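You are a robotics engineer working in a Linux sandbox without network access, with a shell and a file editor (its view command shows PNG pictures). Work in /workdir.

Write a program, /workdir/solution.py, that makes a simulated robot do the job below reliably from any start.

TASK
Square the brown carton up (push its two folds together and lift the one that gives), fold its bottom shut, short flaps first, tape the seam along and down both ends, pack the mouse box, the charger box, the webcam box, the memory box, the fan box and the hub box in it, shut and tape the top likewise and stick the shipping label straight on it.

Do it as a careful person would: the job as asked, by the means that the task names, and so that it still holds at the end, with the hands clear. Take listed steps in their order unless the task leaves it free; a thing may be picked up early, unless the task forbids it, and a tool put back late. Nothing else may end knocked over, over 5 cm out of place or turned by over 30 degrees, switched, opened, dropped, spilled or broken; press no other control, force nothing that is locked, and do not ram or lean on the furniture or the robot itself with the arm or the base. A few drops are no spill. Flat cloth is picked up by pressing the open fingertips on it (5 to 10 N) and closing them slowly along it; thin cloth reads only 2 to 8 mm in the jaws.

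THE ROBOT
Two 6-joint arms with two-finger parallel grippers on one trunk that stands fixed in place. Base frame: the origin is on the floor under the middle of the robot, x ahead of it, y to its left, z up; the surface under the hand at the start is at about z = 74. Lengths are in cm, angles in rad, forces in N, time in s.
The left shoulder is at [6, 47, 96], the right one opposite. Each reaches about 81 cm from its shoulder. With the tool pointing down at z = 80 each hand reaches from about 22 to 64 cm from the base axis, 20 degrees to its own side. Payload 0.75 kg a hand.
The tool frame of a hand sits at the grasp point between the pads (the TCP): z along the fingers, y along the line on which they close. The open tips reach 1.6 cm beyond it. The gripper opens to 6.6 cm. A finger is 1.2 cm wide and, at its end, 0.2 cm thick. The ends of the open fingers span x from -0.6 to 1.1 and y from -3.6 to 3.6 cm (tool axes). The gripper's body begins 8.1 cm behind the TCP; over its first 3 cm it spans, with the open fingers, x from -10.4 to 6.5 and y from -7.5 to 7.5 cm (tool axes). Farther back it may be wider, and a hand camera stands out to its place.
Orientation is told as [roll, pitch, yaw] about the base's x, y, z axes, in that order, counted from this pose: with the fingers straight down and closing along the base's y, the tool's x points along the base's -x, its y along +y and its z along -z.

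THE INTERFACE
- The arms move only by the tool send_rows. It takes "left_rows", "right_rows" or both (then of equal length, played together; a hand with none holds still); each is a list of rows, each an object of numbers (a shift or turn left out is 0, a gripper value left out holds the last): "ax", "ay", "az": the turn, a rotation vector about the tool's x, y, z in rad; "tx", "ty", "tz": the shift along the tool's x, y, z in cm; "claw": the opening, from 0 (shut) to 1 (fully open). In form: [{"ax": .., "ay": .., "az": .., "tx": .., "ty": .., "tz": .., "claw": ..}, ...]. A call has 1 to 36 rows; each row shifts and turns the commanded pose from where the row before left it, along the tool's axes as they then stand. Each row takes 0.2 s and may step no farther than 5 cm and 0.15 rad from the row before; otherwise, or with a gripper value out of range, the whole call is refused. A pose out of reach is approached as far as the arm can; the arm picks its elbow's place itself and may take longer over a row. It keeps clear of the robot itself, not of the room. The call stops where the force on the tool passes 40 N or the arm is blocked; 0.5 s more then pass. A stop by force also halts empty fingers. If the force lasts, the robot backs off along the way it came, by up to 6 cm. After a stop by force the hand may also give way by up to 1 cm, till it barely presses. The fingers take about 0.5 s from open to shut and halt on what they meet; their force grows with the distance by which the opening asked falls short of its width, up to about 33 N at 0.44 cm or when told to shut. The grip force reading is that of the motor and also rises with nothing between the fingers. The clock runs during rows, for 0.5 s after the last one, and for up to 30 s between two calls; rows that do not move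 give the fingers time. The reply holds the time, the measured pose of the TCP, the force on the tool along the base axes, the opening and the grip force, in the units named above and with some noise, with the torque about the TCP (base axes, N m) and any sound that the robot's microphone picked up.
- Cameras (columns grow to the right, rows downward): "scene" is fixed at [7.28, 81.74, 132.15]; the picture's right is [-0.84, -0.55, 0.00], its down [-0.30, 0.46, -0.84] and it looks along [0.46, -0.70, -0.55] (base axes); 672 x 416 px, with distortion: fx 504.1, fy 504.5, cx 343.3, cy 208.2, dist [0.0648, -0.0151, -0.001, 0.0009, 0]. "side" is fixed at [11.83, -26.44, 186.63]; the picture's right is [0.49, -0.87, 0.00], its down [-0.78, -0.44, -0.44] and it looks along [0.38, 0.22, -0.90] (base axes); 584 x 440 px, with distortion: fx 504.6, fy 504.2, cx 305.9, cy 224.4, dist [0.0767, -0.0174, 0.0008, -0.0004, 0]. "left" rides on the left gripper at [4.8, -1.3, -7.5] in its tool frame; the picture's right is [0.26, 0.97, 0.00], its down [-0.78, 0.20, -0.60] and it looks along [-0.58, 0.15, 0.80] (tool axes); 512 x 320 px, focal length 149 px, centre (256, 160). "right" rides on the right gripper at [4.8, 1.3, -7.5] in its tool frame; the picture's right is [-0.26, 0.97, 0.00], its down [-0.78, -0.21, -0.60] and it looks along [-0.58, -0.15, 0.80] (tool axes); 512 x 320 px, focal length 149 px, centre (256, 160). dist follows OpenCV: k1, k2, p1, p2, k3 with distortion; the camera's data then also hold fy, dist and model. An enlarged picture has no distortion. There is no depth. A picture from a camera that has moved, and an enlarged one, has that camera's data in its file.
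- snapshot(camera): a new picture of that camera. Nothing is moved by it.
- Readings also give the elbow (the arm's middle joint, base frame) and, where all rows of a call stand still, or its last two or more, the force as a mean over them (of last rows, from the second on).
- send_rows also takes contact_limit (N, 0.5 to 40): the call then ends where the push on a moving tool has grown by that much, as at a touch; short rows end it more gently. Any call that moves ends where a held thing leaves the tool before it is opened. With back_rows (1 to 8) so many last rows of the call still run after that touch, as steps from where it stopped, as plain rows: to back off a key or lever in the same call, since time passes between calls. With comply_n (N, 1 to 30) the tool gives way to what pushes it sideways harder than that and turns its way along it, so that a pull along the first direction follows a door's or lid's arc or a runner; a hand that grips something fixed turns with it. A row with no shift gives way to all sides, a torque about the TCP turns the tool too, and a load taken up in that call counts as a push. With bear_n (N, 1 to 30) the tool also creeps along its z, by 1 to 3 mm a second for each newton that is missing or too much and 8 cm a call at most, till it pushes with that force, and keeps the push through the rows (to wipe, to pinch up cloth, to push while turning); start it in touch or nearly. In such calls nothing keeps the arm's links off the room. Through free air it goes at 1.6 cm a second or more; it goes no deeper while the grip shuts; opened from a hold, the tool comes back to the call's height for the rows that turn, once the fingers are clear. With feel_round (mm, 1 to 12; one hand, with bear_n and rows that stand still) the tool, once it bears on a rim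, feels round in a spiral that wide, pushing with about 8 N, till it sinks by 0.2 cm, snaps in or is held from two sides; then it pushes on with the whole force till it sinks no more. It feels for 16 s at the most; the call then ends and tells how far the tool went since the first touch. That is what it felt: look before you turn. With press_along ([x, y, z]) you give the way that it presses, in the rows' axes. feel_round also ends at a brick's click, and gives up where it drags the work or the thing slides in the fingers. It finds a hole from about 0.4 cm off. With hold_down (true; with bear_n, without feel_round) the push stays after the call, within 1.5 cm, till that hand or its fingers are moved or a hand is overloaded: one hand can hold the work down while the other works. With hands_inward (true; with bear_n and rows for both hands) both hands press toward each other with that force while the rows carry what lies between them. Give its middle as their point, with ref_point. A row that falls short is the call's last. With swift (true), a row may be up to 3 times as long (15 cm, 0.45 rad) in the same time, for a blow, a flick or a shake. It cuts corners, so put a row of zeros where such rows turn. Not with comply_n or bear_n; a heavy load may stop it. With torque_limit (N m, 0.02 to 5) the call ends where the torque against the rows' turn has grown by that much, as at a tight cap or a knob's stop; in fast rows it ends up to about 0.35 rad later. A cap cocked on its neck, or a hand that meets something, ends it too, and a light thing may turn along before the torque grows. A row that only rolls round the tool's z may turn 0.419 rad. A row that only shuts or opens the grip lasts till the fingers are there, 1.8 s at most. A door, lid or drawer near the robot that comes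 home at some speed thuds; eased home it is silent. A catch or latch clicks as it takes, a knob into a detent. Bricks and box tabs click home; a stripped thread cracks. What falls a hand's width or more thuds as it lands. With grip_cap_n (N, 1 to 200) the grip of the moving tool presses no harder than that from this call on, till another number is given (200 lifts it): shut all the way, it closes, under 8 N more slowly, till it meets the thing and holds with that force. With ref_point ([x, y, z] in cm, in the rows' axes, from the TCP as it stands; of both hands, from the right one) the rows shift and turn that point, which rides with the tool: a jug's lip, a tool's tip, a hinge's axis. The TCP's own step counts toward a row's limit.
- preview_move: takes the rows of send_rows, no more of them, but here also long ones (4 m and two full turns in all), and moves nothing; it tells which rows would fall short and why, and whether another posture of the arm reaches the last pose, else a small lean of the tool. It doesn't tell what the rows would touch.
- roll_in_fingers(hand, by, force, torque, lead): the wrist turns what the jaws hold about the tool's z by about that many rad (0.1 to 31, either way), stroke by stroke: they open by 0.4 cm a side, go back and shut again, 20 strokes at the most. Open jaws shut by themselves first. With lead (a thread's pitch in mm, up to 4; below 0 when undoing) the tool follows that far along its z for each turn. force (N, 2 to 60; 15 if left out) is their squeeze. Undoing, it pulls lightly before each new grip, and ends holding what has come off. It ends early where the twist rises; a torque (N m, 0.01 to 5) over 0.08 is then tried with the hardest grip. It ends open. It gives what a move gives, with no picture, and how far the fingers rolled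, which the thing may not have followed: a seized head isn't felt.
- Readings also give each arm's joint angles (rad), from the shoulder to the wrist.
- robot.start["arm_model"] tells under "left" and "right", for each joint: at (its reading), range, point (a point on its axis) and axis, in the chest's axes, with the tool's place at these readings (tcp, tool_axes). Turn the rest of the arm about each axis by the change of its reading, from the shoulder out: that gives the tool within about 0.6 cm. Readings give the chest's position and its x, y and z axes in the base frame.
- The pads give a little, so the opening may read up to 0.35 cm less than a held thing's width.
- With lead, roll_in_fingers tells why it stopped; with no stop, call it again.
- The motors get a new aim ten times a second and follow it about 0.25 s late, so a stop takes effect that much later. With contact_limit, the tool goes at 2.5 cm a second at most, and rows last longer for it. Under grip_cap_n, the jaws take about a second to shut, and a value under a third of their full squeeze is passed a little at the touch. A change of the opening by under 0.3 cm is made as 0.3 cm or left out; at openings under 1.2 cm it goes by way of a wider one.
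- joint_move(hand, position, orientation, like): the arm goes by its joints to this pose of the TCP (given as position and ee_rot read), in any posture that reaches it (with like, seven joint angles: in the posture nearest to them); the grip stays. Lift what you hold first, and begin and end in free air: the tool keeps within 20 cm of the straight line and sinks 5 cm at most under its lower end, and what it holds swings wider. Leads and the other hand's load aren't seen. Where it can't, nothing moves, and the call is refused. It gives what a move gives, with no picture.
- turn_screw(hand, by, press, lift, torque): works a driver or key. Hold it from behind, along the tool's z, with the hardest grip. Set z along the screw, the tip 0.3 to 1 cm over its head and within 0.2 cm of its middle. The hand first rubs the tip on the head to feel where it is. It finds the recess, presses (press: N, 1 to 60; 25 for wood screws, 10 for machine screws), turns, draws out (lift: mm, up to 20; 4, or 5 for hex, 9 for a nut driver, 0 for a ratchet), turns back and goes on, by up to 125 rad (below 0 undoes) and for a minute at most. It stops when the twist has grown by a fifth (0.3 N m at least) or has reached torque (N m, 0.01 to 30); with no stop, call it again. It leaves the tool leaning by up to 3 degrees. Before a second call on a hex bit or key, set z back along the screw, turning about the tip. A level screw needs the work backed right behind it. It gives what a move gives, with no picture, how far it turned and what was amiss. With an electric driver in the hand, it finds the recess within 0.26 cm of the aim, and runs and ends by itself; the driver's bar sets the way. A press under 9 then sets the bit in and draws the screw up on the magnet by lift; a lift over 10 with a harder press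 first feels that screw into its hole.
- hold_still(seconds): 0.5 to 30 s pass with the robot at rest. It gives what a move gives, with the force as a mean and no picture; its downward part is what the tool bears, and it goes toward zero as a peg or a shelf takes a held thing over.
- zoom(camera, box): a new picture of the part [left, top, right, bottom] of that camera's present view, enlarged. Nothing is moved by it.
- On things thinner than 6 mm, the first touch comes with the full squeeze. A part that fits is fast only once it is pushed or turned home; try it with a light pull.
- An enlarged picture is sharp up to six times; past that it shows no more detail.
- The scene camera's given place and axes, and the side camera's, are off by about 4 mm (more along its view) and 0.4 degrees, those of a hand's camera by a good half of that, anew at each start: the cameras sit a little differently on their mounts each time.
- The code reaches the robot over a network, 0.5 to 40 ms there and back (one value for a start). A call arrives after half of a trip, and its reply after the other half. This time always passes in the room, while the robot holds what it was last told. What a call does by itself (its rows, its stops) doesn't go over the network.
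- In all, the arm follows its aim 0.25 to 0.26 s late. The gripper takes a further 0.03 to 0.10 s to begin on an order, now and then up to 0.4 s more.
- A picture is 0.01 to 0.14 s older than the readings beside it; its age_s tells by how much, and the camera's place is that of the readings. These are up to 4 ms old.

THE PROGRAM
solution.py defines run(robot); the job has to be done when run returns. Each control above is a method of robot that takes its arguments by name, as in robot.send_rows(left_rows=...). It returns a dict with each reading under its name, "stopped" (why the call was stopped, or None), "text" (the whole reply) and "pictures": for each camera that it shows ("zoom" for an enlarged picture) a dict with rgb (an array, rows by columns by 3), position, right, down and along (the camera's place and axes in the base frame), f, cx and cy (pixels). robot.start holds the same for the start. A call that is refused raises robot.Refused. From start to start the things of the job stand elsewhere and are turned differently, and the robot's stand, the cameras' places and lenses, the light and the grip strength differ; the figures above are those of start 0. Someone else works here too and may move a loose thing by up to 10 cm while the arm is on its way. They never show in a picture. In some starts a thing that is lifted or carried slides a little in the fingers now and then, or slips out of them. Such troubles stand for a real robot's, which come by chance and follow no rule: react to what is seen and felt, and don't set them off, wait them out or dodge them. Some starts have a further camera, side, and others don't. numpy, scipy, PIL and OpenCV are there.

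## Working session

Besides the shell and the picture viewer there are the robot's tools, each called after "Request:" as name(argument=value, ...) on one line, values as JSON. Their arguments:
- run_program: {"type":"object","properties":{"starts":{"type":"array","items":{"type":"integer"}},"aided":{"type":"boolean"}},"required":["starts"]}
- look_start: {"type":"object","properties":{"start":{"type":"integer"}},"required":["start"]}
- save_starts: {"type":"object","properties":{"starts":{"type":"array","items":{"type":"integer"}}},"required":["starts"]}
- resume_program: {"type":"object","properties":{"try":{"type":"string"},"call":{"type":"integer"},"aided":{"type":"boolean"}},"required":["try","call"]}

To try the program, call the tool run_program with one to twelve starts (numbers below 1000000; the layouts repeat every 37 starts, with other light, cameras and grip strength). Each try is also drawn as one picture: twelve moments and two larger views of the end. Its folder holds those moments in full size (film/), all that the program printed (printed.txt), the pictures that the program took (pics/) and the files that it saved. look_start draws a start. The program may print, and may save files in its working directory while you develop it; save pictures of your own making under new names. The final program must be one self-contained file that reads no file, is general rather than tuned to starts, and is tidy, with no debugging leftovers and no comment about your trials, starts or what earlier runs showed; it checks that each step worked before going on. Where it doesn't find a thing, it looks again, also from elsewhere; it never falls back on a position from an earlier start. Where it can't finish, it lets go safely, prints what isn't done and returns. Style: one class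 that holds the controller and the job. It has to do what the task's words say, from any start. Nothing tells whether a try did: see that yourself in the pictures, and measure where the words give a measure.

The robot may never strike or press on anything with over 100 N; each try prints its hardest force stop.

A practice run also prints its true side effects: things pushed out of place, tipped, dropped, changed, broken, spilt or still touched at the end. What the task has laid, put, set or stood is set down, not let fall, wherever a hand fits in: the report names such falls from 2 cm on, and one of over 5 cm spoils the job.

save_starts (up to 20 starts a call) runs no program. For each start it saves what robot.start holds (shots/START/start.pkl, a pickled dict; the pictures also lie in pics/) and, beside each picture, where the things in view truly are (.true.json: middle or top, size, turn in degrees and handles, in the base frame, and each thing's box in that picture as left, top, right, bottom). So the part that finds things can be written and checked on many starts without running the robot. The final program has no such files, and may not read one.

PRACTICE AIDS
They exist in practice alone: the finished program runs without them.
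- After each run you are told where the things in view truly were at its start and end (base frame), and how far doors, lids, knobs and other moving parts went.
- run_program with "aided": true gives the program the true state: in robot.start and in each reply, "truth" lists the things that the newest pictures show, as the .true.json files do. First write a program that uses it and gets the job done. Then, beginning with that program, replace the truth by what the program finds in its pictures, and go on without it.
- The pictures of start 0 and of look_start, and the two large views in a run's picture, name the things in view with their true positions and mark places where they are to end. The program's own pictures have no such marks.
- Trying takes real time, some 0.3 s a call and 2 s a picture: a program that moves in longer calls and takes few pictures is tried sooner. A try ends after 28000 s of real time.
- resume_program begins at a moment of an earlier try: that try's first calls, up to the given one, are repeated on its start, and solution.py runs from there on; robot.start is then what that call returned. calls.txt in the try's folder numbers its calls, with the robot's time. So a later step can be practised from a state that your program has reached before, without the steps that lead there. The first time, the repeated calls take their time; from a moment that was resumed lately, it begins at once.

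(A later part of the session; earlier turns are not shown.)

```bash
cd /workdir && cat dev.py && cat job.py
```

```text
import numpy as np, cv2, time, pickle
from kin import *
np.set_printoptions(precision=2,suppress=True,linewidth=170)
LOG=open('log.txt','w',buffering=1)
def log(*a): print(*a,file=LOG)
H=('left','right'); L,Rt=H
UP=np.array([0,0,1.])
def V(*a): return np.array(a,float)
def meas(r,h): return np.array(r[h+'_position'],float), Rot.from_euler('xyz',r[h+'_ee_rot']).as_matrix()@R0
def tool(z,y):
    z=unit(z); y=unit(np.array(y,float)-np.dot(y,z)*z); return np.column_stack([np.cross(y,z),y,z])
def toolx(z,x):
    z=unit(z); x=unit(np.array(x,float)-np.dot(x,z)*z); return np.column_stack([x,np.cross(z,x),z])
PLAY=np.radians([.12,.8,.6,.1,.25,.1])
VERB=[]
FLEX=V(0,1,1,3,3,0)/20000
NOM={h:Kin(h) for h in H}
class Dev:
    def calib(s,st): X=pickle.load(open(f'/workdir/st/X{st}.pkl','rb')); s.k={h:CKin(h,X[h]) for h in H}
    def __init__(s,robot):
        s.robot=robot; s.r=robot.start; s.k={h:Kin(h) for h in H}; s.n=0
        s.qd={};s.lead={};s.bias={};s.cmd={};s.way={h:np.zeros(6) for h in H};s.load_n={h:0 for h in H}
        for h in H: s.sync(h,True)
        s.claw={h:s.r[h+'_width']/6.6 for h in H}
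    def qm(s,h): return s.k[h].read(s.r[h+'_joint angles'])
    def at(s,h): return s.k[h].fk(s.qm(h))
    def aim(s,h): return s.k[h].fk(s.qd[h])
    def sync(s,h,first=False):
        s.qd[h]=s.qm(h); s.bias[h]=np.zeros(6)
        if first: s.lead[h]=np.zeros(6)
        s.cmd[h]=NOM[h].fk(s.qd[h])
    def save(s,name): pickle.dump({k:v for k,v in s.__dict__.items() if k not in('robot','r')},open(f'/workdir/st/{name}.pkl','wb')); log('SAVED',name,'call',s.n)
    def load(s,name): s.__dict__.update(pickle.load(open(f'/workdir/st/{name}.pkl','rb')))
    def ff(s,h,q):
        P,R,ax,pt=NOM[h].frames(q); E,W=pt[2],pt[3]; G=W+8*R[:,2]; lev=lambda c,j:np.cross(c-pt[j],-UP)@ax[j]/30
        g=lev(G,1)+lev(W,1)+.7*lev(E,1); w=s.load_n[h]*30*np.array([lev(P,j) for j in range(6)])*FLEX
        return np.radians([0,.2+.31*g,.35,2.2*lev(G,3),.9*lev(G,4),0])+w,np.radians([.22,.48+.15*g,.48,.27,.3,.22])
    def row(s,h,q):
        sag,fr=s.ff(h,q); s.way[h]=np.clip(s.way[h]+4*(q-s.qd[h])/fr,-1,1); s.bias[h]*=np.exp(-np.abs(q-s.qd[h]).max()*1.5); s.qd[h]=q
        p,R=s.cmd[h]; p1,R1=NOM[h].fk(q-sag+s.way[h]*fr+s.bias[h])
        t=R.T@(p1-p); a=rv(R.T@R1)
        f=min(1,4.95/max(np.linalg.norm(t),1e-9),.148/max(np.linalg.norm(a),1e-9)); t=t*f; a=a*f
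        s.cmd[h]=(p+R@t,R@ex(a))
        return dict(zip(('tx','ty','tz','ax','ay','az'),map(float,np.r_[t,a])))
    def play(s,Q,claw=None,**kw):
        n=len(next(iter(Q.values())))
        for i in range(0,n,36):
            rows={h:[s.row(h,q) for q in Q[h][i:i+36]] for h in Q}
            for h,c in (claw or {}).items():
                if isinstance(c,tuple):
                    for w,k in zip(rows[h],np.linspace(*c,len(rows[h])+1)[1:]): w['claw']=float(k)
                    c=c[1]
                else: rows[h][0]['claw']=c
                s.claw[h]=c
            claw=None
            s.r=s.robot.send_rows(**{h+'_rows':w for h,w in rows.items()},**kw); s.n+=1
            if s.r['stopped'] or 'out of reach' in s.r['text']:
                log('STOP',s.n,s.r['stopped'] or 'REACH')
                for h in Q: s.sync(h)
                return False
        return True
    def move(s,goals,speed=15,claw=None,fix=0,**kw):
        goals={h:(g if isinstance(g,list) else [g]) for h,g in goals.items()}
        Q={h:[] for h in goals}; last={h:s.aim(h) for h in goals}; ref={h:s.qd[h] for h in goals}
        for i in range(len(next(iter(goals.values())))):
            D={h:(goals[h][i][0]-last[h][0],rv(goals[h][i][1]@last[h][1].T)) for h in goals}
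            n=max(1,int(np.ceil(max(max(np.linalg.norm(d)/(.2*speed),np.linalg.norm(a)/min(.12,.012*speed)) for d,a in D.values()))))
            for h,(d,a) in D.items():
                for j in range(1,n+1):
                    p,R=last[h][0]+d*j/n,ex(a*j/n)@last[h][1]
                    q=s.k[h].ik(p,R,ref[h])
                    if not s.k[h].ok(q): raise RuntimeError(f'unreachable {h} {p} {R[:,2]} {q}')
                    ref[h]=q; Q[h].append(q)
                last[h]=goals[h][i]
        ok=s.play(Q,claw,**kw)
        if ok and fix: s.fix(list(goals),fix)
        return ok
    def jmove(s,goals,claw=None,fix=0):
        G={}
        for h,g in goals.items():
            G[h]=g if isinstance(g,np.ndarray) else s.k[h].ik(*g)
            if not s.k[h].ok(G[h]): raise RuntimeError(f'unreachable {h} {g} {G[h]}')
        n=2
        while True:
            Q={h:[s.qd[h]+(G[h]-s.qd[h])*i/n for i in range(n+1)] for h in G}
            P=[[s.k[h].fk(q) for q in Q[h]] for h in G]
            if all(np.linalg.norm(a[0]-b[0])<4.2 and np.linalg.norm(rv(a[1].T@b[1]))<.125 for p in P for a,b in zip(p,p[1:])): break
            n+=2
        ok=s.play({h:Q[h][1:] for h in Q},claw)
        if ok and fix: s.fix(list(goals),fix)
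    def fix(s,hands,tol=.2):
        for it in range(3):
            todo=[h for h in hands if np.linalg.norm(s.at(h)[0]-s.aim(h)[0])>tol or np.linalg.norm(rv(s.at(h)[1].T@s.aim(h)[1]))>.015]
            if not todo: break
            for h in todo:
                e=s.qd[h]-s.qm(h); s.bias[h]+=e*(abs(e)>.0012); s.way[h]=np.where(abs(e)>.0012,np.sign(e),s.way[h])
                if VERB: log('fix',h,np.degrees(e),s.at(h)[0]-s.aim(h)[0])
            s.play({h:[s.qd[h]]*2 for h in todo})
    def grip(s,claw,rows=3,**kw): return s.play({h:[s.qd[h]]*rows for h in claw},claw,**kw)
    def show(s,tag=''):
        log(tag,'n',s.n,'t',s.r.get('t'),' | '.join(f"{h[0]} {s.at(h)[0]} e{s.at(h)[0]-s.aim(h)[0]} F{V(*s.r[h+'_force']).round()} w{s.r[h+'_width']}" for h in H))
    def snap(s,cam):
        r=s.robot.snapshot(camera=cam); s.n+=1; s.truth={t['name']:t for t in r.get('truth',[])}; return r['pictures'][cam]
    def zoom(s,cam,centre,radius,name=None):
        p=s.cams[cam]; q=np.array([p['right'],p['down'],p['along']])@(centre-p['position']); u=q[:2]/q[2]*p['f']+[p['cx'],p['cy']]; r=radius*p['f']/q[2]
        Hh,W=p['shape']; b=[max(0,u[0]-r*1.3),max(0,u[1]-r),min(W,u[0]+r*1.3),min(Hh,u[1]+r)]
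        r=s.robot.zoom(camera=cam,box=[int(x) for x in b]); s.n+=1; z=r['pictures']['zoom']; s.truth={t['name']:t for t in r.get('truth',[])}
        if name: cv2.imwrite(name+'.png',z['rgb'][...,::-1])
        return z
    def init_cams(s): s.cams={c:{**{k:v for k,v in p.items() if k!='rgb'},'shape':p['rgb'].shape[:2]} for c,p in s.r['pictures'].items() if c in('scene','side')}
    def angles(s,tag=''):
        T={t['name']:t for t in s.r.get('truth',[])}
        c=T.get('brown carton',{})
        log(tag,c.get('centre'),c.get('yaw'),c.get('tilt'),{''.join(w[0] if w!='back' else 'k' for w in n.split()[2:]):t['now'] for n,t in T.items() if 'now' in t})
    def brief(s,tag=''):
        T={t['name']:t for t in s.r.get('truth',[])}
        c=T.get('brown carton',{})
        log(tag,'n',s.n,' | '.join(f"{h[0]} e{(s.at(h)[0]-s.aim(h)[0]).round(1)} F{V(*s.r[h+'_force']).round().astype(int)}" for h in H),c.get('centre'),c.get('yaw'),c.get('tilt'),' '.join(''.join(w[0] if w!='back' else 'k' for w in n.split()[2:])+'=%.0f'%t['now'] for n,t in sorted(T.items()) if 'now' in t))
ROLLER=V(14.15,-5.05,0)
def gunR(m,al):
    X=-(np.cos(al)*UP+np.sin(al)*m); Z=np.cross(UP,m); return np.column_stack([X,np.cross(Z,X),Z])
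def gun_true(t,y):
    """centre and axes of the gun from its truth and its rough y axis"""
    c=V(*t['centre']); h=V(*t['handles'][0])-c; y=unit(y-np.dot(y,h)*h/(h@h)); h=unit(h); a=np.arctan2(1.7,9.4)
    X=-h*np.cos(a)-y*np.sin(a); Y=y*np.cos(a)-h*np.sin(a); return c,np.column_stack([X,Y,np.cross(X,Y)])
def lookpose(h,cam,target,up=UP):
    """tool pose that puts the hand camera at cam, looking at target"""
    s=-1 if h=='left' else 1
    A=np.column_stack([unit([-.26*s,.97,0]),unit([-.78,-.21*s,-.6]),unit([-.58,-.15*s,.8])]); U,_,Vt=np.linalg.svd(A); A=U@Vt
    z=unit(target-cam); x=unit(np.cross(z,up)); R=np.column_stack([x,np.cross(z,x),z])@A.T
    return cam-R@V(4.8,1.3*s,-7.5),R
def hzoom(d,h,centre,radius,name=None):
    p,R=d.at(h); s=-1 if h=='left' else 1
    A=np.column_stack([unit([-.26*s,.97,0]),unit([-.78,-.21*s,-.6]),unit([-.58,-.15*s,.8])])
    q=A.T@(R.T@(centre-p)-V(4.8,1.3*s,-7.5)); u=q[:2]/q[2]*149+[256,160]; r=radius*149/q[2]
    r=d.robot.zoom(camera=h,box=[int(x) for x in (max(0,u[0]-r*1.6),max(0,u[1]-r),min(512,u[0]+r*1.6),min(320,u[1]+r))]); d.n+=1
    z=r['pictures']['zoom']; d.truth={t['name']:t for t in r.get('truth',[])}
    if name: cv2.imwrite(name+'.png',z['rgb'][...,::-1])
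    return z
DRY=[]
def carton_true(truth):
    """front wall centre, long axis, tube axis (signs as the truth gives them)"""
    T={t['name'][13:]:t for t in truth if 'carton' in t['name']}
    w=[V(*t['axis']) for n,t in T.items() if n.endswith('wall')]; u=[V(*t['axis']) for n,t in sorted(T.items()) if n.endswith('flap') and n[0] in 'fb']
    return V(*T['']['centre']) if '' in T else V(0,0,0),u[0] if u else V(0,0,0),w[0] if w else V(0,0,0)
from grasp import *
S={L:-1,Rt:1}; OTHER={L:Rt,Rt:L}
class Job(Dev):
    def frame(s,x,y,yaw,z=None):
        s.c=V(x,y,z or s.c[2]); s.u=V(np.cos(np.radians(yaw)),np.sin(np.radians(yaw)),0); s.v=np.cross(UP,s.u)
    def P(s,u,v,w=0): return s.c+s.u*u+s.v*v+UP*w
    def pic(s,tag,cam='side',r=20): s.zoom(cam,s.c,r,tag); s.brief(tag)
    def resync(s,h):
        p,R=s.cmd[h]; s.r=s.robot.joint_move(hand=h,position=p.tolist(),orientation=Rot.from_matrix(R@R0).as_euler('xyz').tolist()); s.n+=1; log('resync',s.r['stopped'],np.degrees(s.qd[h]-s.qm(h)))
    def short(s,h,a,r=5,out=0,up=0,side=6.25):
        o=S[h]*s.u; a=np.radians(a); z=unit(-UP-o*(.45 if a<2.2 else .2)+s.v*.35); R=toolx(z,-s.v)
        tip=s.c+o*(10.9+out)+r*(UP*np.cos(a)-o*np.sin(a))+.45*(o*np.cos(a)+UP*np.sin(a))+up*UP+side*s.v
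        return tip-1.5*z,R
    def pinch(s,h,back=0,up=0):
        o=S[h]*s.u; z=-UP*np.cos(.6)-o*np.sin(.6); return s.c+7.85*s.v+o*4+(6.7+up)*UP-back*z,toolx(z,-s.u)
    def fold_short(s,h,amax=152):
        s.jmove({h:s.short(h,0,out=3,up=8)},claw={h:0})
        s.move({h:s.short(h,0,6.8,out=1.5)},fix=.2)
        s.move({h:[s.short(h,a,r) for a,r in((0,6.8),(25,6.8))]},3); s.brief('25')
        s.move({h:[s.short(h,a,r,side=5.5) for a,r in((50,6.3),(70,5.5),(90,5),(115,5),(135,5),(amax,5))]},8); s.grip({h:0},20); s.pic('in'+h)
        s.move({h:[s.short(h,a,r,side=5.5) for a,r in((120,5),(90,5),(40,5),(15,12))]},10); s.pic('out'+h)
    def long(s,h,a,r=6,out=0,up=0,on=0):
        o=-S[h]*s.v; a=np.radians(a); z=unit(-o+.3*s.u-.55*UP); R=toolx(z,-UP)
        n=o*np.cos(a)+UP*np.sin(a)
        tip=s.c+.4*UP+o*(7.85+out-on)+r*(UP*np.cos(a)-o*np.sin(a))+.2*n+up*UP+s.u*s.mid
        return tip-1.6*z+n*abs(n@R[:,0])*.55+n*abs(n@R[:,1])*.2,R
    def gun_pose(s,p,G):
        """tool pose for the roller at p and the gun's axes G"""
        R=G@s.Rgt; return p+G@(s.Pg-ROLLER),R
    def take_gun(s,c,yaw):
        G=Rz(np.radians(yaw)); s.Pg=V(-4.8,-1.7,0); s.Rgt=R0; r=c+G@ROLLER; s.gun0=(r,G)
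        s.jmove({Rt:s.gun_pose(r+12*UP,G)},claw={Rt:.7}); s.move({Rt:s.gun_pose(r,G)},fix=.2); s.grip({Rt:0},5)
        tip=V(.65,0,-2.9); s.load_n[Rt]=4.4
        W=[(r+G@(tip-Rz(b)@Ry(a)@tip-V(a*4,0,0)),G@Rz(b)@Ry(a)) for a,b in ((.25,0),(.5,-.25),(.75,-.65),(1,-1.),(1.3,-1.25))]; W.append((W[-1][0]+5*UP,W[-1][1])); s.gunway=W
        s.move({Rt:[s.gun_pose(*w) for w in W]},8)
    def roll(s,u,w,al): return s.gun_pose(s.P(u,0,w),Rz(getattr(s,'skew',0)*max(0,al-35)/35)@gunR(-s.u,np.radians(al)))
    def gun_state(s,tag,cam='scene',r=16):
        p,R=s.at(Rt); G=R@s.Rgt.T; ro=p-G@(s.Pg-ROLLER); s.zoom(cam,ro+3*UP,r,tag); t=s.truth.get('red tape gun'); A=np.array([s.u,s.v,UP])
        if t and not DRY: cg,Gw=gun_true(t,G[:,1]); log('   gun read',A@(ro-s.c),'true',A@(cg+Gw@ROLLER-s.c),'rot',np.degrees(rv(G.T@Gw)).round(),'Tq',V(*s.r['right_torque']),'w',s.r['right_width'])
        s.brief(tag)
    def locate(s,z=None):
        s.zoom('side',s.c,20)
        if not DRY:
            T=s.truth; t=T['brown carton inside']; s.frame(t['centre'][0] if 'centre' in t else t['top'][0],t['centre'][1] if 'centre' in t else t['top'][1],t['yaw'],z); log('frame',s.c,t['yaw'])
    def post(s,h,tip,lean=1.):
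        """shut fingers leaning out to their own side, flat face down"""
        z=-UP*np.cos(lean)+S[h]*s.v*np.sin(lean); return tip-1.6*z,toolx(z,-s.u)
    def close_long(s):
        s.mid=-2
        def lf(h,a,r,out=0,up=0): a=np.radians(a); return s.post(h,s.P(s.mid,-S[h]*(7.85+out-r*np.sin(a)+.3*np.cos(a)),.4+r*np.cos(a)+.35*np.sin(a)+up))
        s.jmove({h:lf(h,0,5,4,8) for h in H},claw={L:0})
        s.move({h:lf(h,0,5,1.5) for h in H},fix=.2)
        A=(0,15,30,45,60,75,90)
        s.move({L:[lf(L,a,5+a/90,up=-a/120) for a in A],Rt:[lf(Rt,a,5-a/200,up=-a/50) for a in A]},6); s.brief('l1')
        s.move({L:[lf(L,90,7.5,up=-.3),lf(L,90,9.2,up=-.3)]},3); s.brief('l2')
        s.move({L:lf(L,90,9.2,up=-2.3),Rt:lf(Rt,90,4.5,up=1)},3)
        s.move({Rt:lf(Rt,90,4.5,up=8,out=12)}); s.pic('l4')
    def regauge(s):
        if DRY: return
        p,R=s.at(Rt); s.zoom('scene',p-8*UP,20); cg,Gw=gun_true(s.truth['red tape gun'],(R@s.Rgt.T)[:,1]); s.Rgt=Gw.T@R; s.Pg=Gw.T@(p-cg); log('gauge',s.Pg,np.degrees(rv(s.Rgt@R0)))
    def put_gun(s):
        s.move({Rt:[s.gun_pose(*w) for w in s.gunway[::-1]]+[s.gun_pose(*s.gun0)]},8); s.load_n[Rt]=0
        s.grip({Rt:.7},4); s.move({Rt:s.gun_pose(s.gun0[0]+12*UP,s.gun0[1])})
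    def clamp(s,h,c,th,out=0,yaw=0):
        """open fingertips square on a long wall at c, the hand rolled by th"""
        v=Rz(yaw)@s.v; o=-S[h]*v; return c+o*(8.3+out+1.6),ex(v*(th+.15))@toolx(-o,-UP)
    def carry(s,c0,c1,th0,th1,top,tag='a'):
        both=lambda *W:{h:[s.clamp(h,*w) for w in W] for h in H}
        s.move(both((c0,th0,3),(c0,th0,1)),fix=.2,claw={h:.8 for h in H})
        s.move(both((c0,th0,-.6)),3); s.brief('on')
        a,b=V(*c0[:2],top),V(*c1[:2],top)
        s.move(both((a,th0,-.6),(b,th1,-.6)),8); s.pic(tag,'scene')
        s.move(both((c1,th1,-.6)),5); s.brief('down')
        s.move(both((c1,th1,3)),4); s.pic(tag+'2','scene')
    def turn_over(s,x,y):
        q=np.pi/2; c=s.P(2,0); c[2]=87.8
        s.jmove({h:s.clamp(h,c+10*UP,q,5) for h in H},claw={h:.8 for h in H})
        c1=V(x+2,(y+s.c[1])/2,87.2); s.carry(c,c1,q,0,95)
        c=c1+3.9*s.u; s.move({h:[s.clamp(h,c,0,3),s.clamp(h,c,q,3)] for h in H})
        s.c=V(x,y,83.9); c1=s.P(-2,0,-1.4); s.carry(c,c1,q,0,92,'b')
        s.move({h:s.clamp(h,c1+16*UP,0,8) for h in H})
    def spread(s,h,a,r=6,up=0):
        a=np.radians(a); return s.post(h,s.P(0,-S[h]*(7.85+r*np.sin(a)-.35*np.cos(a)),.4+r*np.cos(a)+.35*np.sin(a)+up),.3+.12*a)
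    def open_long(s,top=135):
        s.jmove({h:s.spread(h,-15,6,7) for h in H},claw={h:0 for h in H})
        s.move({h:s.spread(h,-15) for h in H},fix=.2)
        s.move({h:[s.spread(h,a) for a in range(0,top+1,15)] for h in H},6); s.grip({L:0},20); s.pic('c','scene')
        s.move({h:[s.spread(h,a) for a in (110,85,60)]+[s.spread(h,45,6,8)] for h in H},8); s.pic('d','scene')
    def tuck(s,h,a,r=6.2,up=0):
        """shut fingers on the outer face of a short top flap: far one for the left hand"""
        o=-S[h]*s.u; a=np.radians(a); z=-UP*np.cos(.45)+S[h]*s.v*np.sin(.45); R=toolx(z,S[h]*s.v)
        tip=s.c+o*10.9+r*(UP*np.cos(a)-o*np.sin(a))+.5*(o*np.cos(a)+UP*np.sin(a))+up*UP+S[h]*s.v*.5
        return tip-1.6*z,R
    def top_short(s,amax,n=20):
        s.jmove({h:s.tuck(h,-15,6,7) for h in H},claw={h:0 for h in H})
        s.move({h:s.tuck(h,-15) for h in H},fix=.2)
        s.move({h:[s.tuck(h,a) for a in np.linspace(0,amax,8)] for h in H},6); s.grip({L:0},n); s.pic('e','scene')
        s.move({h:[s.tuck(h,a) for a in (85,60)]+[s.tuck(h,45,6,8)] for h in H},8); s.pic('f','scene')
    def edge(s,h,a,out=0,up=0):
        """the finger's face against the free edge of a spread long flap"""
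        lean=np.interp(a,(-80,-30,10,50),(.62,.4,.4,.9)); a=np.radians(a); b=lean-.26
        return s.post(h,s.P(-2,-S[h]*(7.85+out-8.1*np.sin(a)+.3-2.3*np.sin(b)),.4+8.1*np.cos(a)-2.3*np.cos(b)+up),lean)
    def top_long(s):
        def lf(h,a,r,out=0,up=0): a=np.radians(a); return s.post(h,s.P(-2,-S[h]*(7.85+out-r*np.sin(a)+.3*np.cos(a)),.4+r*np.cos(a)+.35*np.sin(a)+up))
        s.move({h:(s.aim(h)[0]-S[h]*12*s.v,s.aim(h)[1]) for h in H})
        s.jmove({h:s.edge(h,-80,3,10) for h in H})
        s.move({h:[s.edge(h,-80,2.5)] for h in H},10)
        s.move({h:[s.edge(h,a) for a in (-80,-65,-50,-30)] for h in H},5); s.pic('g','scene')
        s.move({h:[s.edge(h,a) for a in (-15,0)] for h in H},5); s.pic('h','scene')
        for A in ((10,20),(30,45),(60,75,90)):
            ok=s.move({h:[lf(h,a,5.5,up=-a/100) for a in A] for h in H},4); s.pic('i%d'%A[0],'scene')
            if not ok: break
    def see(s):
        if DRY:
            if not hasattr(s,'B'): s.B={t['name'][:-4]:box_true(t) for t in s.robot.start['truth'] if t['name'][:-4] in SIZE}
            return
        s.snap('scene'); s.B={**getattr(s,'B',{}),**{n[:-4]:box_true(t) for n,t in s.truth.items() if n[:-4] in SIZE}}
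    def pick(s,n,tilts,lift,shift=None,h=L):
        s.see(); b=s.B[n]; _,p,R,gap,j,info=grasps(s.k[h],b,[o for m,o in s.B.items() if m!=n],tilts,lift,shift)[0]
        s.jmove({h:(p+7*UP,R)},claw={h:gap/6.6}); s.move({h:(p,R)},10,fix=.2); s.grip({h:0},5); log(n,np.round(info,2),s.r[h+'_width'])
        p1,R1=s.at(h); return b,p,R
    def shift(s,n,x,y):
        b,p,R=s.pick(n,TILTS,.5); A=Rz(np.arctan2(y-47,x-6)-np.arctan2(p[1]-47,p[0]-6)); q=V(x,y,b.c[2])+A@(p-b.c)
        s.move({L:[(p+5.5*UP,R),(q+5.5*UP,A@R),(q,A@R)]},12); s.grip({L:1}); s.move({L:(q+8*UP,A@R)}); s.B[n]=Box((x,y,b.c[2]),b.yaw+np.arctan2(A[1,0],A[0,0]),b.size)
    def pack(s,n,u,v,w):
        e=abs(u)-2.6; b,p,R=s.pick(n,[(0,0,0)],1.1,-e); R1=toolx(-UP,np.sign(u)*s.u)
        q=s.P(np.sign(u)*2.6,v); q[2]=74.8+w+p[2]-74
        s.move({L:(V(*p[:2],93),R)}); s.jmove({L:(V(*q[:2],93),R1)}); s.move({L:(q+5*UP,R1)},12,fix=.15); s.move({L:(q,R1)},5); s.brief('set')
        s.grip({L:min(1,(b.size[1]+.7)/6.6)}); s.move({L:(V(*q[:2],93),R1)},12); s.see(); log(n,np.array([s.u,s.v,UP])@(s.B[n].c-s.c)+[0,0,9.1-b.size[2]/2],np.degrees(s.B[n].yaw))
        del s.B[n]
    def lay(s,n,edge,x,roll,e,lift,side=0):
        """set item n down with the middle of a bottom edge (rolled) or of its bottom at edge=(u,v,floor)"""
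        b,p,R=s.pick(n,[(0,0,0)],lift,e); t=p[2]-74; R1=toolx(-UP,x); q=s.P(*edge[:2]); q[2]=74.8+edge[2]
        if roll is not None:
            o,a=roll; A=ex(np.cross(o,UP)*np.radians(a)); R1=A@R1; q=q+A@o*b.size[1]/2
        q=q+R1@V(e,0,-t); hi=V(*(q+side*s.v)[:2],93); ent=hi+s.v*(19-(hi-s.c)@s.v)-s.u*((hi-s.c)@s.u)*.5
        s.move({L:(V(*p[:2],93),R)}); s.jmove({L:(ent,R1)}); s.move({L:(hi,R1)}); d=5.6 if side else 4
        s.move({L:(q+d*UP+side*s.v,R1)},10,fix=.15); s.move({L:[(q+d*UP,R1),(q,R1)]},4); s.brief('set')
        s.grip({L:min(1,(b.size[1]+.8)/6.6)}); s.move({L:[(q-4*R1[:,2],R1),(V(*(q-4*R1[:,2])[:2],93),R1),(ent,R1)]},12); s.see()
        if not DRY: s.relocate(); log(n,np.array([s.u,s.v,UP])@(s.B[n].c-s.c)+[0,0,9.1-b.size[2]/2],np.degrees(s.B[n].yaw))
        del s.B[n]
    def relocate(s):
        s.locate(83.9); s.frame(*s.c[:2],np.degrees(np.arctan(s.u[1]/s.u[0])))
        if not DRY: s.B={**getattr(s,'B',{}),**{n[:-4]:box_true(t) for n,t in s.truth.items() if n[:-4] in SIZE}}
    def shove(s,x,y,yaw=0):
        def pose(c,a,out): v=Rz(a)@V(0,1,0); z=unit(-v-.36*UP); return V(*c[:2],78.6)+v*(8.6+out)-1.6*z,toolx(z,-UP)
        a=np.arctan2(s.u[1],s.u[0]); p,R=pose(s.c,a,12)
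        s.jmove({L:(p+14*UP,R)},claw={L:1}); s.move({L:[(p,R),pose(s.c,a,1)]},10,fix=.2); s.move({L:[pose(s.c,a,0),pose(V(x,y),yaw,0)]},4)
        p,R=pose(V(x,y),yaw,12); s.move({L:[(p,R),(p+14*UP,R)]},10)
    def edge(s,h,a,out=0,up=0):
        lean=np.interp(a,(-90,-60,-30),(.8,.58,.4)); a=np.radians(a); b=lean-.26
        return s.post(h,s.P(-2,-S[h]*(7.85+out-8.1*np.sin(a)+.3-3*np.sin(b)),.4+8.1*np.cos(a)-3*np.cos(b)+up),lean)
    def shut_top(s):
        def lf(h,a,r,out=0,up=0): a=np.radians(a); return s.post(h,s.P(-2,-S[h]*(7.85+out-r*np.sin(a)+.3*np.cos(a)),.4+r*np.cos(a)+.35*np.sin(a)+up))
        s.jmove({h:s.edge(h,-90,4,12) for h in H},claw={h:0 for h in H})
        s.move({h:[s.edge(h,-90,3)] for h in H},10,fix=.2)
        s.move({h:[s.edge(h,a) for a in (-90,-75,-60,-45,-30)] for h in H},5); s.pic('g','scene')
        s.move({h:[s.edge(h,a) for a in (-15,0)] for h in H},5); s.pic('h','scene')
        A=(5,15,30,45,60,75,90)
        s.move({L:[lf(L,a,5+a/90,up=-a/120) for a in A],Rt:[lf(Rt,a,5-a/200,up=-a/50) for a in A]},6); s.brief('l1')
        s.move({L:[lf(L,90,7.5,up=-.3),lf(L,90,9.2,up=-.3)]},3); s.brief('l2')
        s.move({L:lf(L,90,9.2,up=-2.3),Rt:lf(Rt,90,4.5,up=1)},3)
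        s.move({Rt:lf(Rt,90,4.5,up=8,out=12)}); s.pic('l4')
    def tape(d,z):
        d.zoom('side',V(42,-42,76),20); t=d.truth.get('red tape gun',{'centre':[42.6,-42.5,76.9],'yaw':-3}); d.take_gun(V(*t['centre']),t['yaw']); d.relocate(); d.c[2]=z; d.skew=.06
        d.move({Rt:[d.gun_pose(V(50,-24,92),gunR(-d.u,.17)),d.roll(13.8,3,10)]},10); d.regauge(); d.move({Rt:d.roll(13.8,3,10)},fix=.2); d.gun_state('0',r=9); d.save('u5')
        d.move({Rt:d.roll(13.3,-5,10)},6)
        d.move({Rt:d.roll(7.8,-5,-3)},2); d.gun_state('a',r=9)
        d.move({Rt:d.roll(7.8,-.3,-3)},2); d.gun_state('b',r=9)
        d.move({Rt:[d.roll(12.5,-.3,8),d.roll(12.5,2.2,10),d.roll(8.5,2.2,10)]},4)
        d.move({Rt:d.roll(8.5,-.7,10)},2.5); d.gun_state('c',r=9)
        d.move({Rt:d.roll(12.5,-.7,10)},2.5); d.gun_state('d',r=9)
        d.move({Rt:[d.roll(12.5,2.2,10),d.roll(8.5,2.2,10)]},4)
        d.move({Rt:[d.roll(8.5,-.7,10),d.roll(5,-.7,10)]},2.5); d.gun_state('e',r=9)
        d.move({L:[d.post(L,d.P(-2,-1.3,1.5)),d.post(L,d.P(-2,5.5,1.5)),d.post(L,d.P(-2,5.5,-2))]},7)
        d.move({Rt:d.roll(-10.5,-.7,10)},4); d.save('u6')
        d.move({Rt:[d.roll(-11,.5,10),d.roll(-12.5,1,10),d.roll(-14,1,15)]},2.5); d.move({Rt:[d.roll(-14,0,35),d.roll(-13,-.7,68)]},8)
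        d.move({Rt:d.roll(-9.3,0,68)},2.5); d.gun_state('f',r=9)
        d.move({Rt:d.roll(-9.3,2.5,68)},2.5); d.gun_state('g2',r=9)
        d.move({Rt:d.roll(-9.3,-1.5,68)},2.5); d.gun_state('h2',r=9)
        d.move({Rt:d.roll(-14,-3,55)},2.5); d.regauge(); d.move({Rt:d.roll(-16,-4.5,35)},5)
        d.move({Rt:d.roll(-17,9,20)},6); log([l for l in d.r['text'].split('\n') if 'heard' in l]); d.gun_state('j',r=12)
        d.move({L:d.post(L,d.P(-2,16,8))})
        d.move({Rt:d.gun_pose(V(40,-30,98),gunR(-d.u,.17))},12); d.regauge(); d.put_gun(); d.pic('k',r=16); d.pic('l','scene',16)
```

```bash
cd /workdir && cat grasp.py off.py t_sur.py solution.py; cat lg m.py tr.py
```

```text
from dev import *
import itertools
SIZE={'mouse':(9.6,5.6,3.8),'webcam':(7,5,4.6),'fan':(5.6,5.4,2.4),'charger':(9,4.8,3.4),'hub':(7.4,3.6,2.4),'memory':(8,4.2,2)}
def lattice(lo,hi,step=1.6):
    return np.array(list(itertools.product(*[np.linspace(a,b,int(np.ceil((b-a)/step))+1) for a,b in zip(lo,hi)])))
BODY=np.vstack([lattice((-3.5,-7.5,-11),(2.5,7.5,-7.5),3.1),lattice((-11,-2.2,-14.5),(-5.5,2.2,-9.7),3),lattice((4,-2.5,-8.7),(6.3,2.5,-6.6),2.5),lattice((-3,-3,-22),(3,3,-13),6)])
def hand_points(gap):
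    F=[(sx*(.6+.29*b),sy*(gap/2+k*(.25+.27*b)),1.6-b) for b in (0,1.2,2.5,4,5.5,7.1) for sx in (-1,0,1) for sy in (-1,1) for k in (0,1)]
    return np.vstack([F,BODY])
class Box:
    def __init__(s,c,yaw,size): s.c=V(*c); s.yaw=yaw; s.size=V(*size); s.R=Rz(yaw)
    def dist(s,P):
        d=np.abs((P-s.c)@s.R)-s.size/2; return np.linalg.norm(np.maximum(d,0),axis=-1)+np.minimum(d.max(-1),0)
def grasps(k,b,others,tilts,lift,shift=None):
    """grasps of box b, best first: (cost, tcp, axes, opening, joints)"""
    out=[]
    for q in range(4):
        l,w=b.size[q%2],b.size[1-q%2]
        if w>5.8: continue
        A=Rz(b.yaw+q*np.pi/2)
        for t,r,m in tilts:
            need=w/np.cos(m)+1.3*abs(np.tan(m))+1.6*abs(np.tan(r))
            if need>6.15 and (m or r): continue
            R=A@Rz(m)@Rx(r)@Ry(t)@R0; gap=min(6.6,need+1.8)
            low=abs(R[2,0])*.6+abs(R[2,1])*gap/2
            for e in ([shift] if shift is not None else {0,-np.sign(t)*(l/2-1.6)}):
                tip=b.c-A[:,0]*e; tip[2]=b.c[2]-b.size[2]/2+max(lift,low+.35,b.size[2]-2.2); p=tip-1.6*R[:,2]
                if tip[2]+abs(R[2,1])*w/2>b.c[2]+b.size[2]/2-.6: continue
                j=k.ik(p,R)
                if not (k.ok(j,.08) and k.ok(k.ik(p+7*UP,R),.08)) or j[4]<.25: continue
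                P=p+hand_points(gap)@R.T
                if P[len(P)-len(BODY):,2].min()<75: continue
                clear=min([o.dist(P).min() for o in others]+[1.])
                out.append((abs(t)+3*abs(r)+2*abs(m)+.02*abs(e)+.03*abs(j[5])+2*(1-clear)+5*(clear<0),p,R,gap,j,(t,r,m,e,clear)))
    return sorted(out,key=lambda g:g[0])
TILTS=list(itertools.product(np.radians([0,-12,12,-24,24,-35,35,-45,45,-52,52]),np.radians([0,-8,8,-15,15]),np.radians([0,-12,12,-24,24])))
def box_true(t):
    a,b,h=t['size']; return Box(t['centre'],np.radians(t['yaw']+(90 if b>a else 0)),(max(a,b),min(a,b),h))
if __name__=='__main__':
    from tr import truth
    for i in range(37):
        T=truth(str(i)); B={n:box_true(T[n+' box']) for n in SIZE if n+' box' in T}; s=f'{i} '
        for n,b in B.items():
            G=[(g[0]+.3*(h==Rt),h,g[5]) for h in H for g in grasps(Kin(h),b,[o for m,o in B.items() if m!=n],TILTS,.5)[:1]]
            if not G: s+=f' {n} NONE{b.c}'; continue
            c,h,(t,r,m,e,cl)=min(G)
            if c>.7 or cl<.5 or h==Rt: s+=f' {n} {h[0]} t{np.degrees(t):.0f} r{np.degrees(r):.0f} m{np.degrees(m):.0f} e{e:.1f} cl{cl:.1f};'
        print(s)
"""offline helpers: load parts, captured views"""
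import pickle,sys,time,glob
exec(''.join(open(f).read() for f in sorted(glob.glob('/workdir/p/[abc]_*.py'))))
np.set_printoptions(precision=2,suppress=True,linewidth=170)
STARTS=[0,1,2,3,4,7,15,19,23,29,33,36]
def load(st):
    o,t,T=pickle.load(open(f'/workdir/runs/068_start{st}/cal.pkl','rb'))
    def mk(c,Q,p): v=view_of(c,p,Q.get(c),None); v.Q=Q; v.pose=v.told; return v
    return [mk(*a) for a in o],[mk(*a) for a in t],T
def hide(views,E):
    for v in views:
        v.pose=camera_pose(v,E[v.camera]); v.hidden=np.vstack([PLATFORM]+[grown(arm_solids(h,v.Q[h],E[h],6.6),.3) for h in HANDS])
def true_things(T):
    out={}
    for n in BOXES:
        t=T[n+' box']; out[n]=thing(n,t['centre'],np.radians(t['yaw']+90*(t['size'][1]>t['size'][0])))
    if 'red tape gun' in T: t=T['red tape gun']; out['gun']=thing('gun',t['centre'],np.radians(t['yaw']))
    t=T['shipping label']; out['feeder']=thing('feeder',t['centre'],np.radians(t['yaw']+90))
    y=np.radians(T['brown carton inside']['yaw']); c=vec(*T['brown carton left wall']['centre'])+3*mix(AHEAD,ACROSS,y)
    out['carton']=thing('lying',at_height(T.get('brown carton',{'centre':c})['centre'],74),y,(np.radians(88),0,0,0,0))
    return out
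def draw(v,items,w=None,hidden=False):
    im=v.rgb[...,::-1].copy()
    if hidden: im[shadow(v,v.hidden)]//=2
    for it in items:
        e=world_edges(it); m=edge_marks(v,e,solids_of(it),.5)
        if m:
            for a,b in project(v,e[m.index]): cv2.line(im,tuple((a*16).astype(int).tolist()),tuple((b*16).astype(int).tolist()),(255,0,255),1,cv2.LINE_AA,4)
    return cv2.resize(im,(w,int(w*.7)),interpolation=cv2.INTER_AREA) if w else im
def sheet(ims,cols):
    while len(ims)%cols: ims.append(ims[0]*0)
    cv2.imwrite('/workdir/v/m.png',np.vstack([np.hstack(ims[i:i+cols]) for i in range(0,len(ims),cols)]))
def wood(V,Ts=()):
    G=grid(vec(50,0,TABLE),17,60,2).reshape(-1,3); W={}
    for v in V: px=project(v,G); W.setdefault(v.camera,[]).append(sample(v.rgb,px[None])[0][within(v,px)&~crossed(v.pose[0],G,v.hidden)])
    for v in list(V)+list(Ts): v.wood=np.median(np.vstack(W[v.camera]),0)
NONE=np.zeros((0,5,3))
def survey(V):
    I={}; oth=lambda:np.vstack([NONE]+[solids_of(i) for i in I.values()])
    I['carton']=best_match(thing('lying',(40,8,74),-np.pi/2,(np.radians(88),0,0,0,0)),V,oth(),np.r_[ON_TABLE,np.zeros(5)],np.radians(np.arange(-60,61,8)),(22,25))
    I['gun']=best_match(thing('gun',(44,-32,76.9)),V,oth(),ON_TABLE,ALL_ROUND,(20,28))
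    I['feeder']=best_match(thing('feeder',(52,-46,81.5)),V,oth(),ON_TABLE,HALF_ROUND,(26,24))
    for n in ('mouse','webcam','memory','fan','charger','hub'): I[n]=best_match(thing(n,(50,22,74+BOXES[n][2]/2)),V,oth(),ON_TABLE,HALF_ROUND,(28,46))
    return I
def errs(I,T):
    s=''
    for n,t in true_things(T).items():
        i=I[n]; d=i.pose[0]-t.pose[0]; a=np.degrees(wrap(heading(i.pose[1][:,0])-heading(t.pose[1][:,0]),np.pi if n in BOXES else 2*np.pi))
        s+=' %s %.1f %.1f %.0f q%.0f c%.0f|'%(n[:3],d[0],d[1],a,100*i.quality,100*getattr(i,'colour',0))
    return s
from off import *
TRUE=np.r_[np.radians([-.6,0,.13,3.95,1.34,0]),.47,-.35,0,np.radians([.32,-.1,-.6]),np.zeros(6)]
def report(st,V,Ts,I,T,E):
    tt=true_things(T); P=[];Q=[];Z=[]
    oth=lambda n:np.vstack([solids_of(i) for m,i in I.items() if m!=n])
    for n in list(BOXES)+['feeder']:
        f=fit(I[n],V,oth(n),vec(1,1,1,0,0,.1),(.6,.4)); P.append(f.pose[0]); Q.append(tt[n].pose[0])
    P,Q=np.array(P),np.array(Q); a=Rotation.align_vectors((Q-Q.mean(0))*[1,1,0],(P-P.mean(0))*[1,1,0])[0].as_matrix(); r=(P-P.mean(0))@a.T-(Q-Q.mean(0))
    s='   xy %.2f'%np.abs(r[:,:2]).max()+' z '+str(P[:,2]-Q[:,2])
    for v,ns in ((Ts[0],BOXES),(Ts[1],['gun','feeder'])):
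        d=[]
        for n in ns:
            f=fit(I[n],[v],oth(n),ON_TABLE,(.6,.4))
            if f.quality>.6 and f.doubt[:2].max()<.1: d.append(norm(f.pose[0]-I[n].pose[0]))
        s+=' hover '+str(np.array(d))
    if st==4:
        rng=np.random.default_rng(0); D=[]
        while len(D)<200:
            z=unit(rng.normal(size=3)*[1,1,.5]-UP); q=backward('left',(rng.uniform([30,-10,75],[55,40,105]),axes_from(z,rng.normal(size=3))),NO_ERROR)
            if q is not None: D.append((forward('left',q,E['left'])[0][0]-P.mean(0)*[1,1,0])@a.T+Q.mean(0)*[1,1,0]-forward('left',q,TRUE)[0][0])
        s+=' TCP '+str(np.mean(D,0))+str(np.std(D,0))
    print(s)
for st in STARTS:
    V,Ts,T=load(st); E,rays=pickle.load(open(f'st/E{st}.pkl','rb')); hide(V+Ts,E); wood(V,Ts); t0=time.time()
    I=survey(V); e=errs(I,T); print(st,'%.0f'%(time.time()-t0),e[:e.index('|')],min(i.quality+i.colour for i in I.values()).round(2),'%.1f'%max(norm(I[n].pose[0]-t.pose[0]) for n,t in true_things(T).items())); report(st,V,Ts,I,T,E)
    for it in range(2):
        adjust(V,E,rays,[.003,.002],[I[n] for n in list(BOXES)+['carton','feeder','gun']]); hide(V+Ts,E)
        for n in I: I[n]=fit(I[n],V,np.vstack([solids_of(i) for m,i in I.items() if m!=n]),np.r_[ON_TABLE,0*I[n].angles],(.6,.4))
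    report(st,V,Ts,I,T,E)
    pickle.dump(({n:thing(i.kind,i.pose[0],0,i.angles,i.pose[1]) for n,i in I.items()},E),open(f'st/I{st}.pkl','wb'))
import sys; sys.path.insert(0,'/workdir')
from dev import *
CAL=np.array([[-0.18,0.11,2.12,1.65,1.09,1.41],[1.04,0.9,0.57,-0.32,2.02,0.35],[0.92,-0.7,2.8,-1.78,0.63,-0.44],[1.11,0.8,0.62,-0.9,1.55,-2.23],[0.08,0.31,1.61,0.48,1.46,-1.15],[1.38,0.47,1.72,1.66,-1.16,1.22]])
PARK=V(-.3,-.4,1.95,0,1.6,0); MIR={Rt:np.ones(6),L:V(-1,1,1,-1,1,-1)}
def run(robot):
    d=Dev(robot); d.init_cams(); out=[]; T={t['name']:t for t in robot.start['truth']}; test=[]
    d.jmove({h:PARK*MIR[h] for h in H}); Q=lambda:{h:d.qm(h) for h in H}
    for c in d.cams:
        for p in (V(48,38,76),V(62,3,82),V(48,-36,76)):
            try: out.append((c,Q(),d.zoom(c,p,24))); T.update(d.truth)
            except robot.Refused as e: log(c,p,e)
    for h in H:
        for q in [PARK,*CAL]:
            d.jmove({h:q*MIR[h]})
            r=robot.zoom(camera=h,box=[76,0,436,225]); out.append((h,Q(),r['pictures']['zoom'])); T.update({t['name']:t for t in r['truth']})
        d.jmove({h:PARK*MIR[h]})
    for h,p,t in ((L,V(36,36,88),V(46,36,76)),(Rt,V(36,-36,95),V(48,-36,76))):
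        d.jmove({h:(p,R0)}); z=hzoom(d,h,t,14); test.append((h,Q(),z)); T.update(d.truth); d.jmove({h:PARK*MIR[h]})
    if 'shipping label' in T: test.append(('side',Q(),d.zoom('side',V(*T['shipping label']['centre']),10))); T.update(d.truth)
    pickle.dump((out,test,T),open('cal.pkl','wb'))
#!/bin/bash
cat $(ls -dt /workdir/runs/*/ | head -1)log.txt
import sys,glob,cv2,numpy as np,os
run=sorted(glob.glob('/workdir/runs/*'),key=os.path.getmtime)[-1]
a=sys.argv[1:]
if a and os.path.isdir('/workdir/runs/'+a[0]): run='/workdir/runs/'+a.pop(0)
cols=int(a[0]); w=int(a[1]); fs=[]
for pat in a[2:]: fs+=sorted(glob.glob(run+'/'+pat))
ims=[]
for f in fs:
    im=cv2.imread(f); im=cv2.resize(im,(w,int(w*im.shape[0]/im.shape[1])),interpolation=cv2.INTER_AREA if im.shape[1]>w else cv2.INTER_CUBIC); cv2.putText(im,os.path.basename(f)[:-4],(3,14),0,.5,(0,0,255),1); ims.append(im)
h=max(i.shape[0] for i in ims); ims=[np.pad(i,((0,h-i.shape[0]),(0,0),(0,0))) for i in ims]
while len(ims)%cols: ims.append(np.zeros_like(ims[0]))
cv2.imwrite('/workdir/v/m.png',np.vstack([np.hstack(ims[i:i+cols]) for i in range(0,len(ims),cols)])); print(run,len(fs))
import json,glob,pickle
def truth(i):
    T={}
    for f in glob.glob(f'shots/{i}/pics/*.true.json'):
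        for t in json.load(open(f))['things']: T[t['name']]=t
    return T
if __name__=='__main__':
    names=set()
    for i in range(37):
        T=truth(i); names|=set(T)
        s=pickle.load(open(f'shots/{i}/start.pkl','rb'))
        c=T['brown carton'];l=T.get('shipping label',{})
        print(i,'side' in s['pictures'],c['centre'],c['size'],c['yaw'],'| lab',l.get('centre'),l.get('yaw'),l.get('size'),T['brown carton back wall']['now'] if 'brown carton back wall' in T else None)
    print(names)
```

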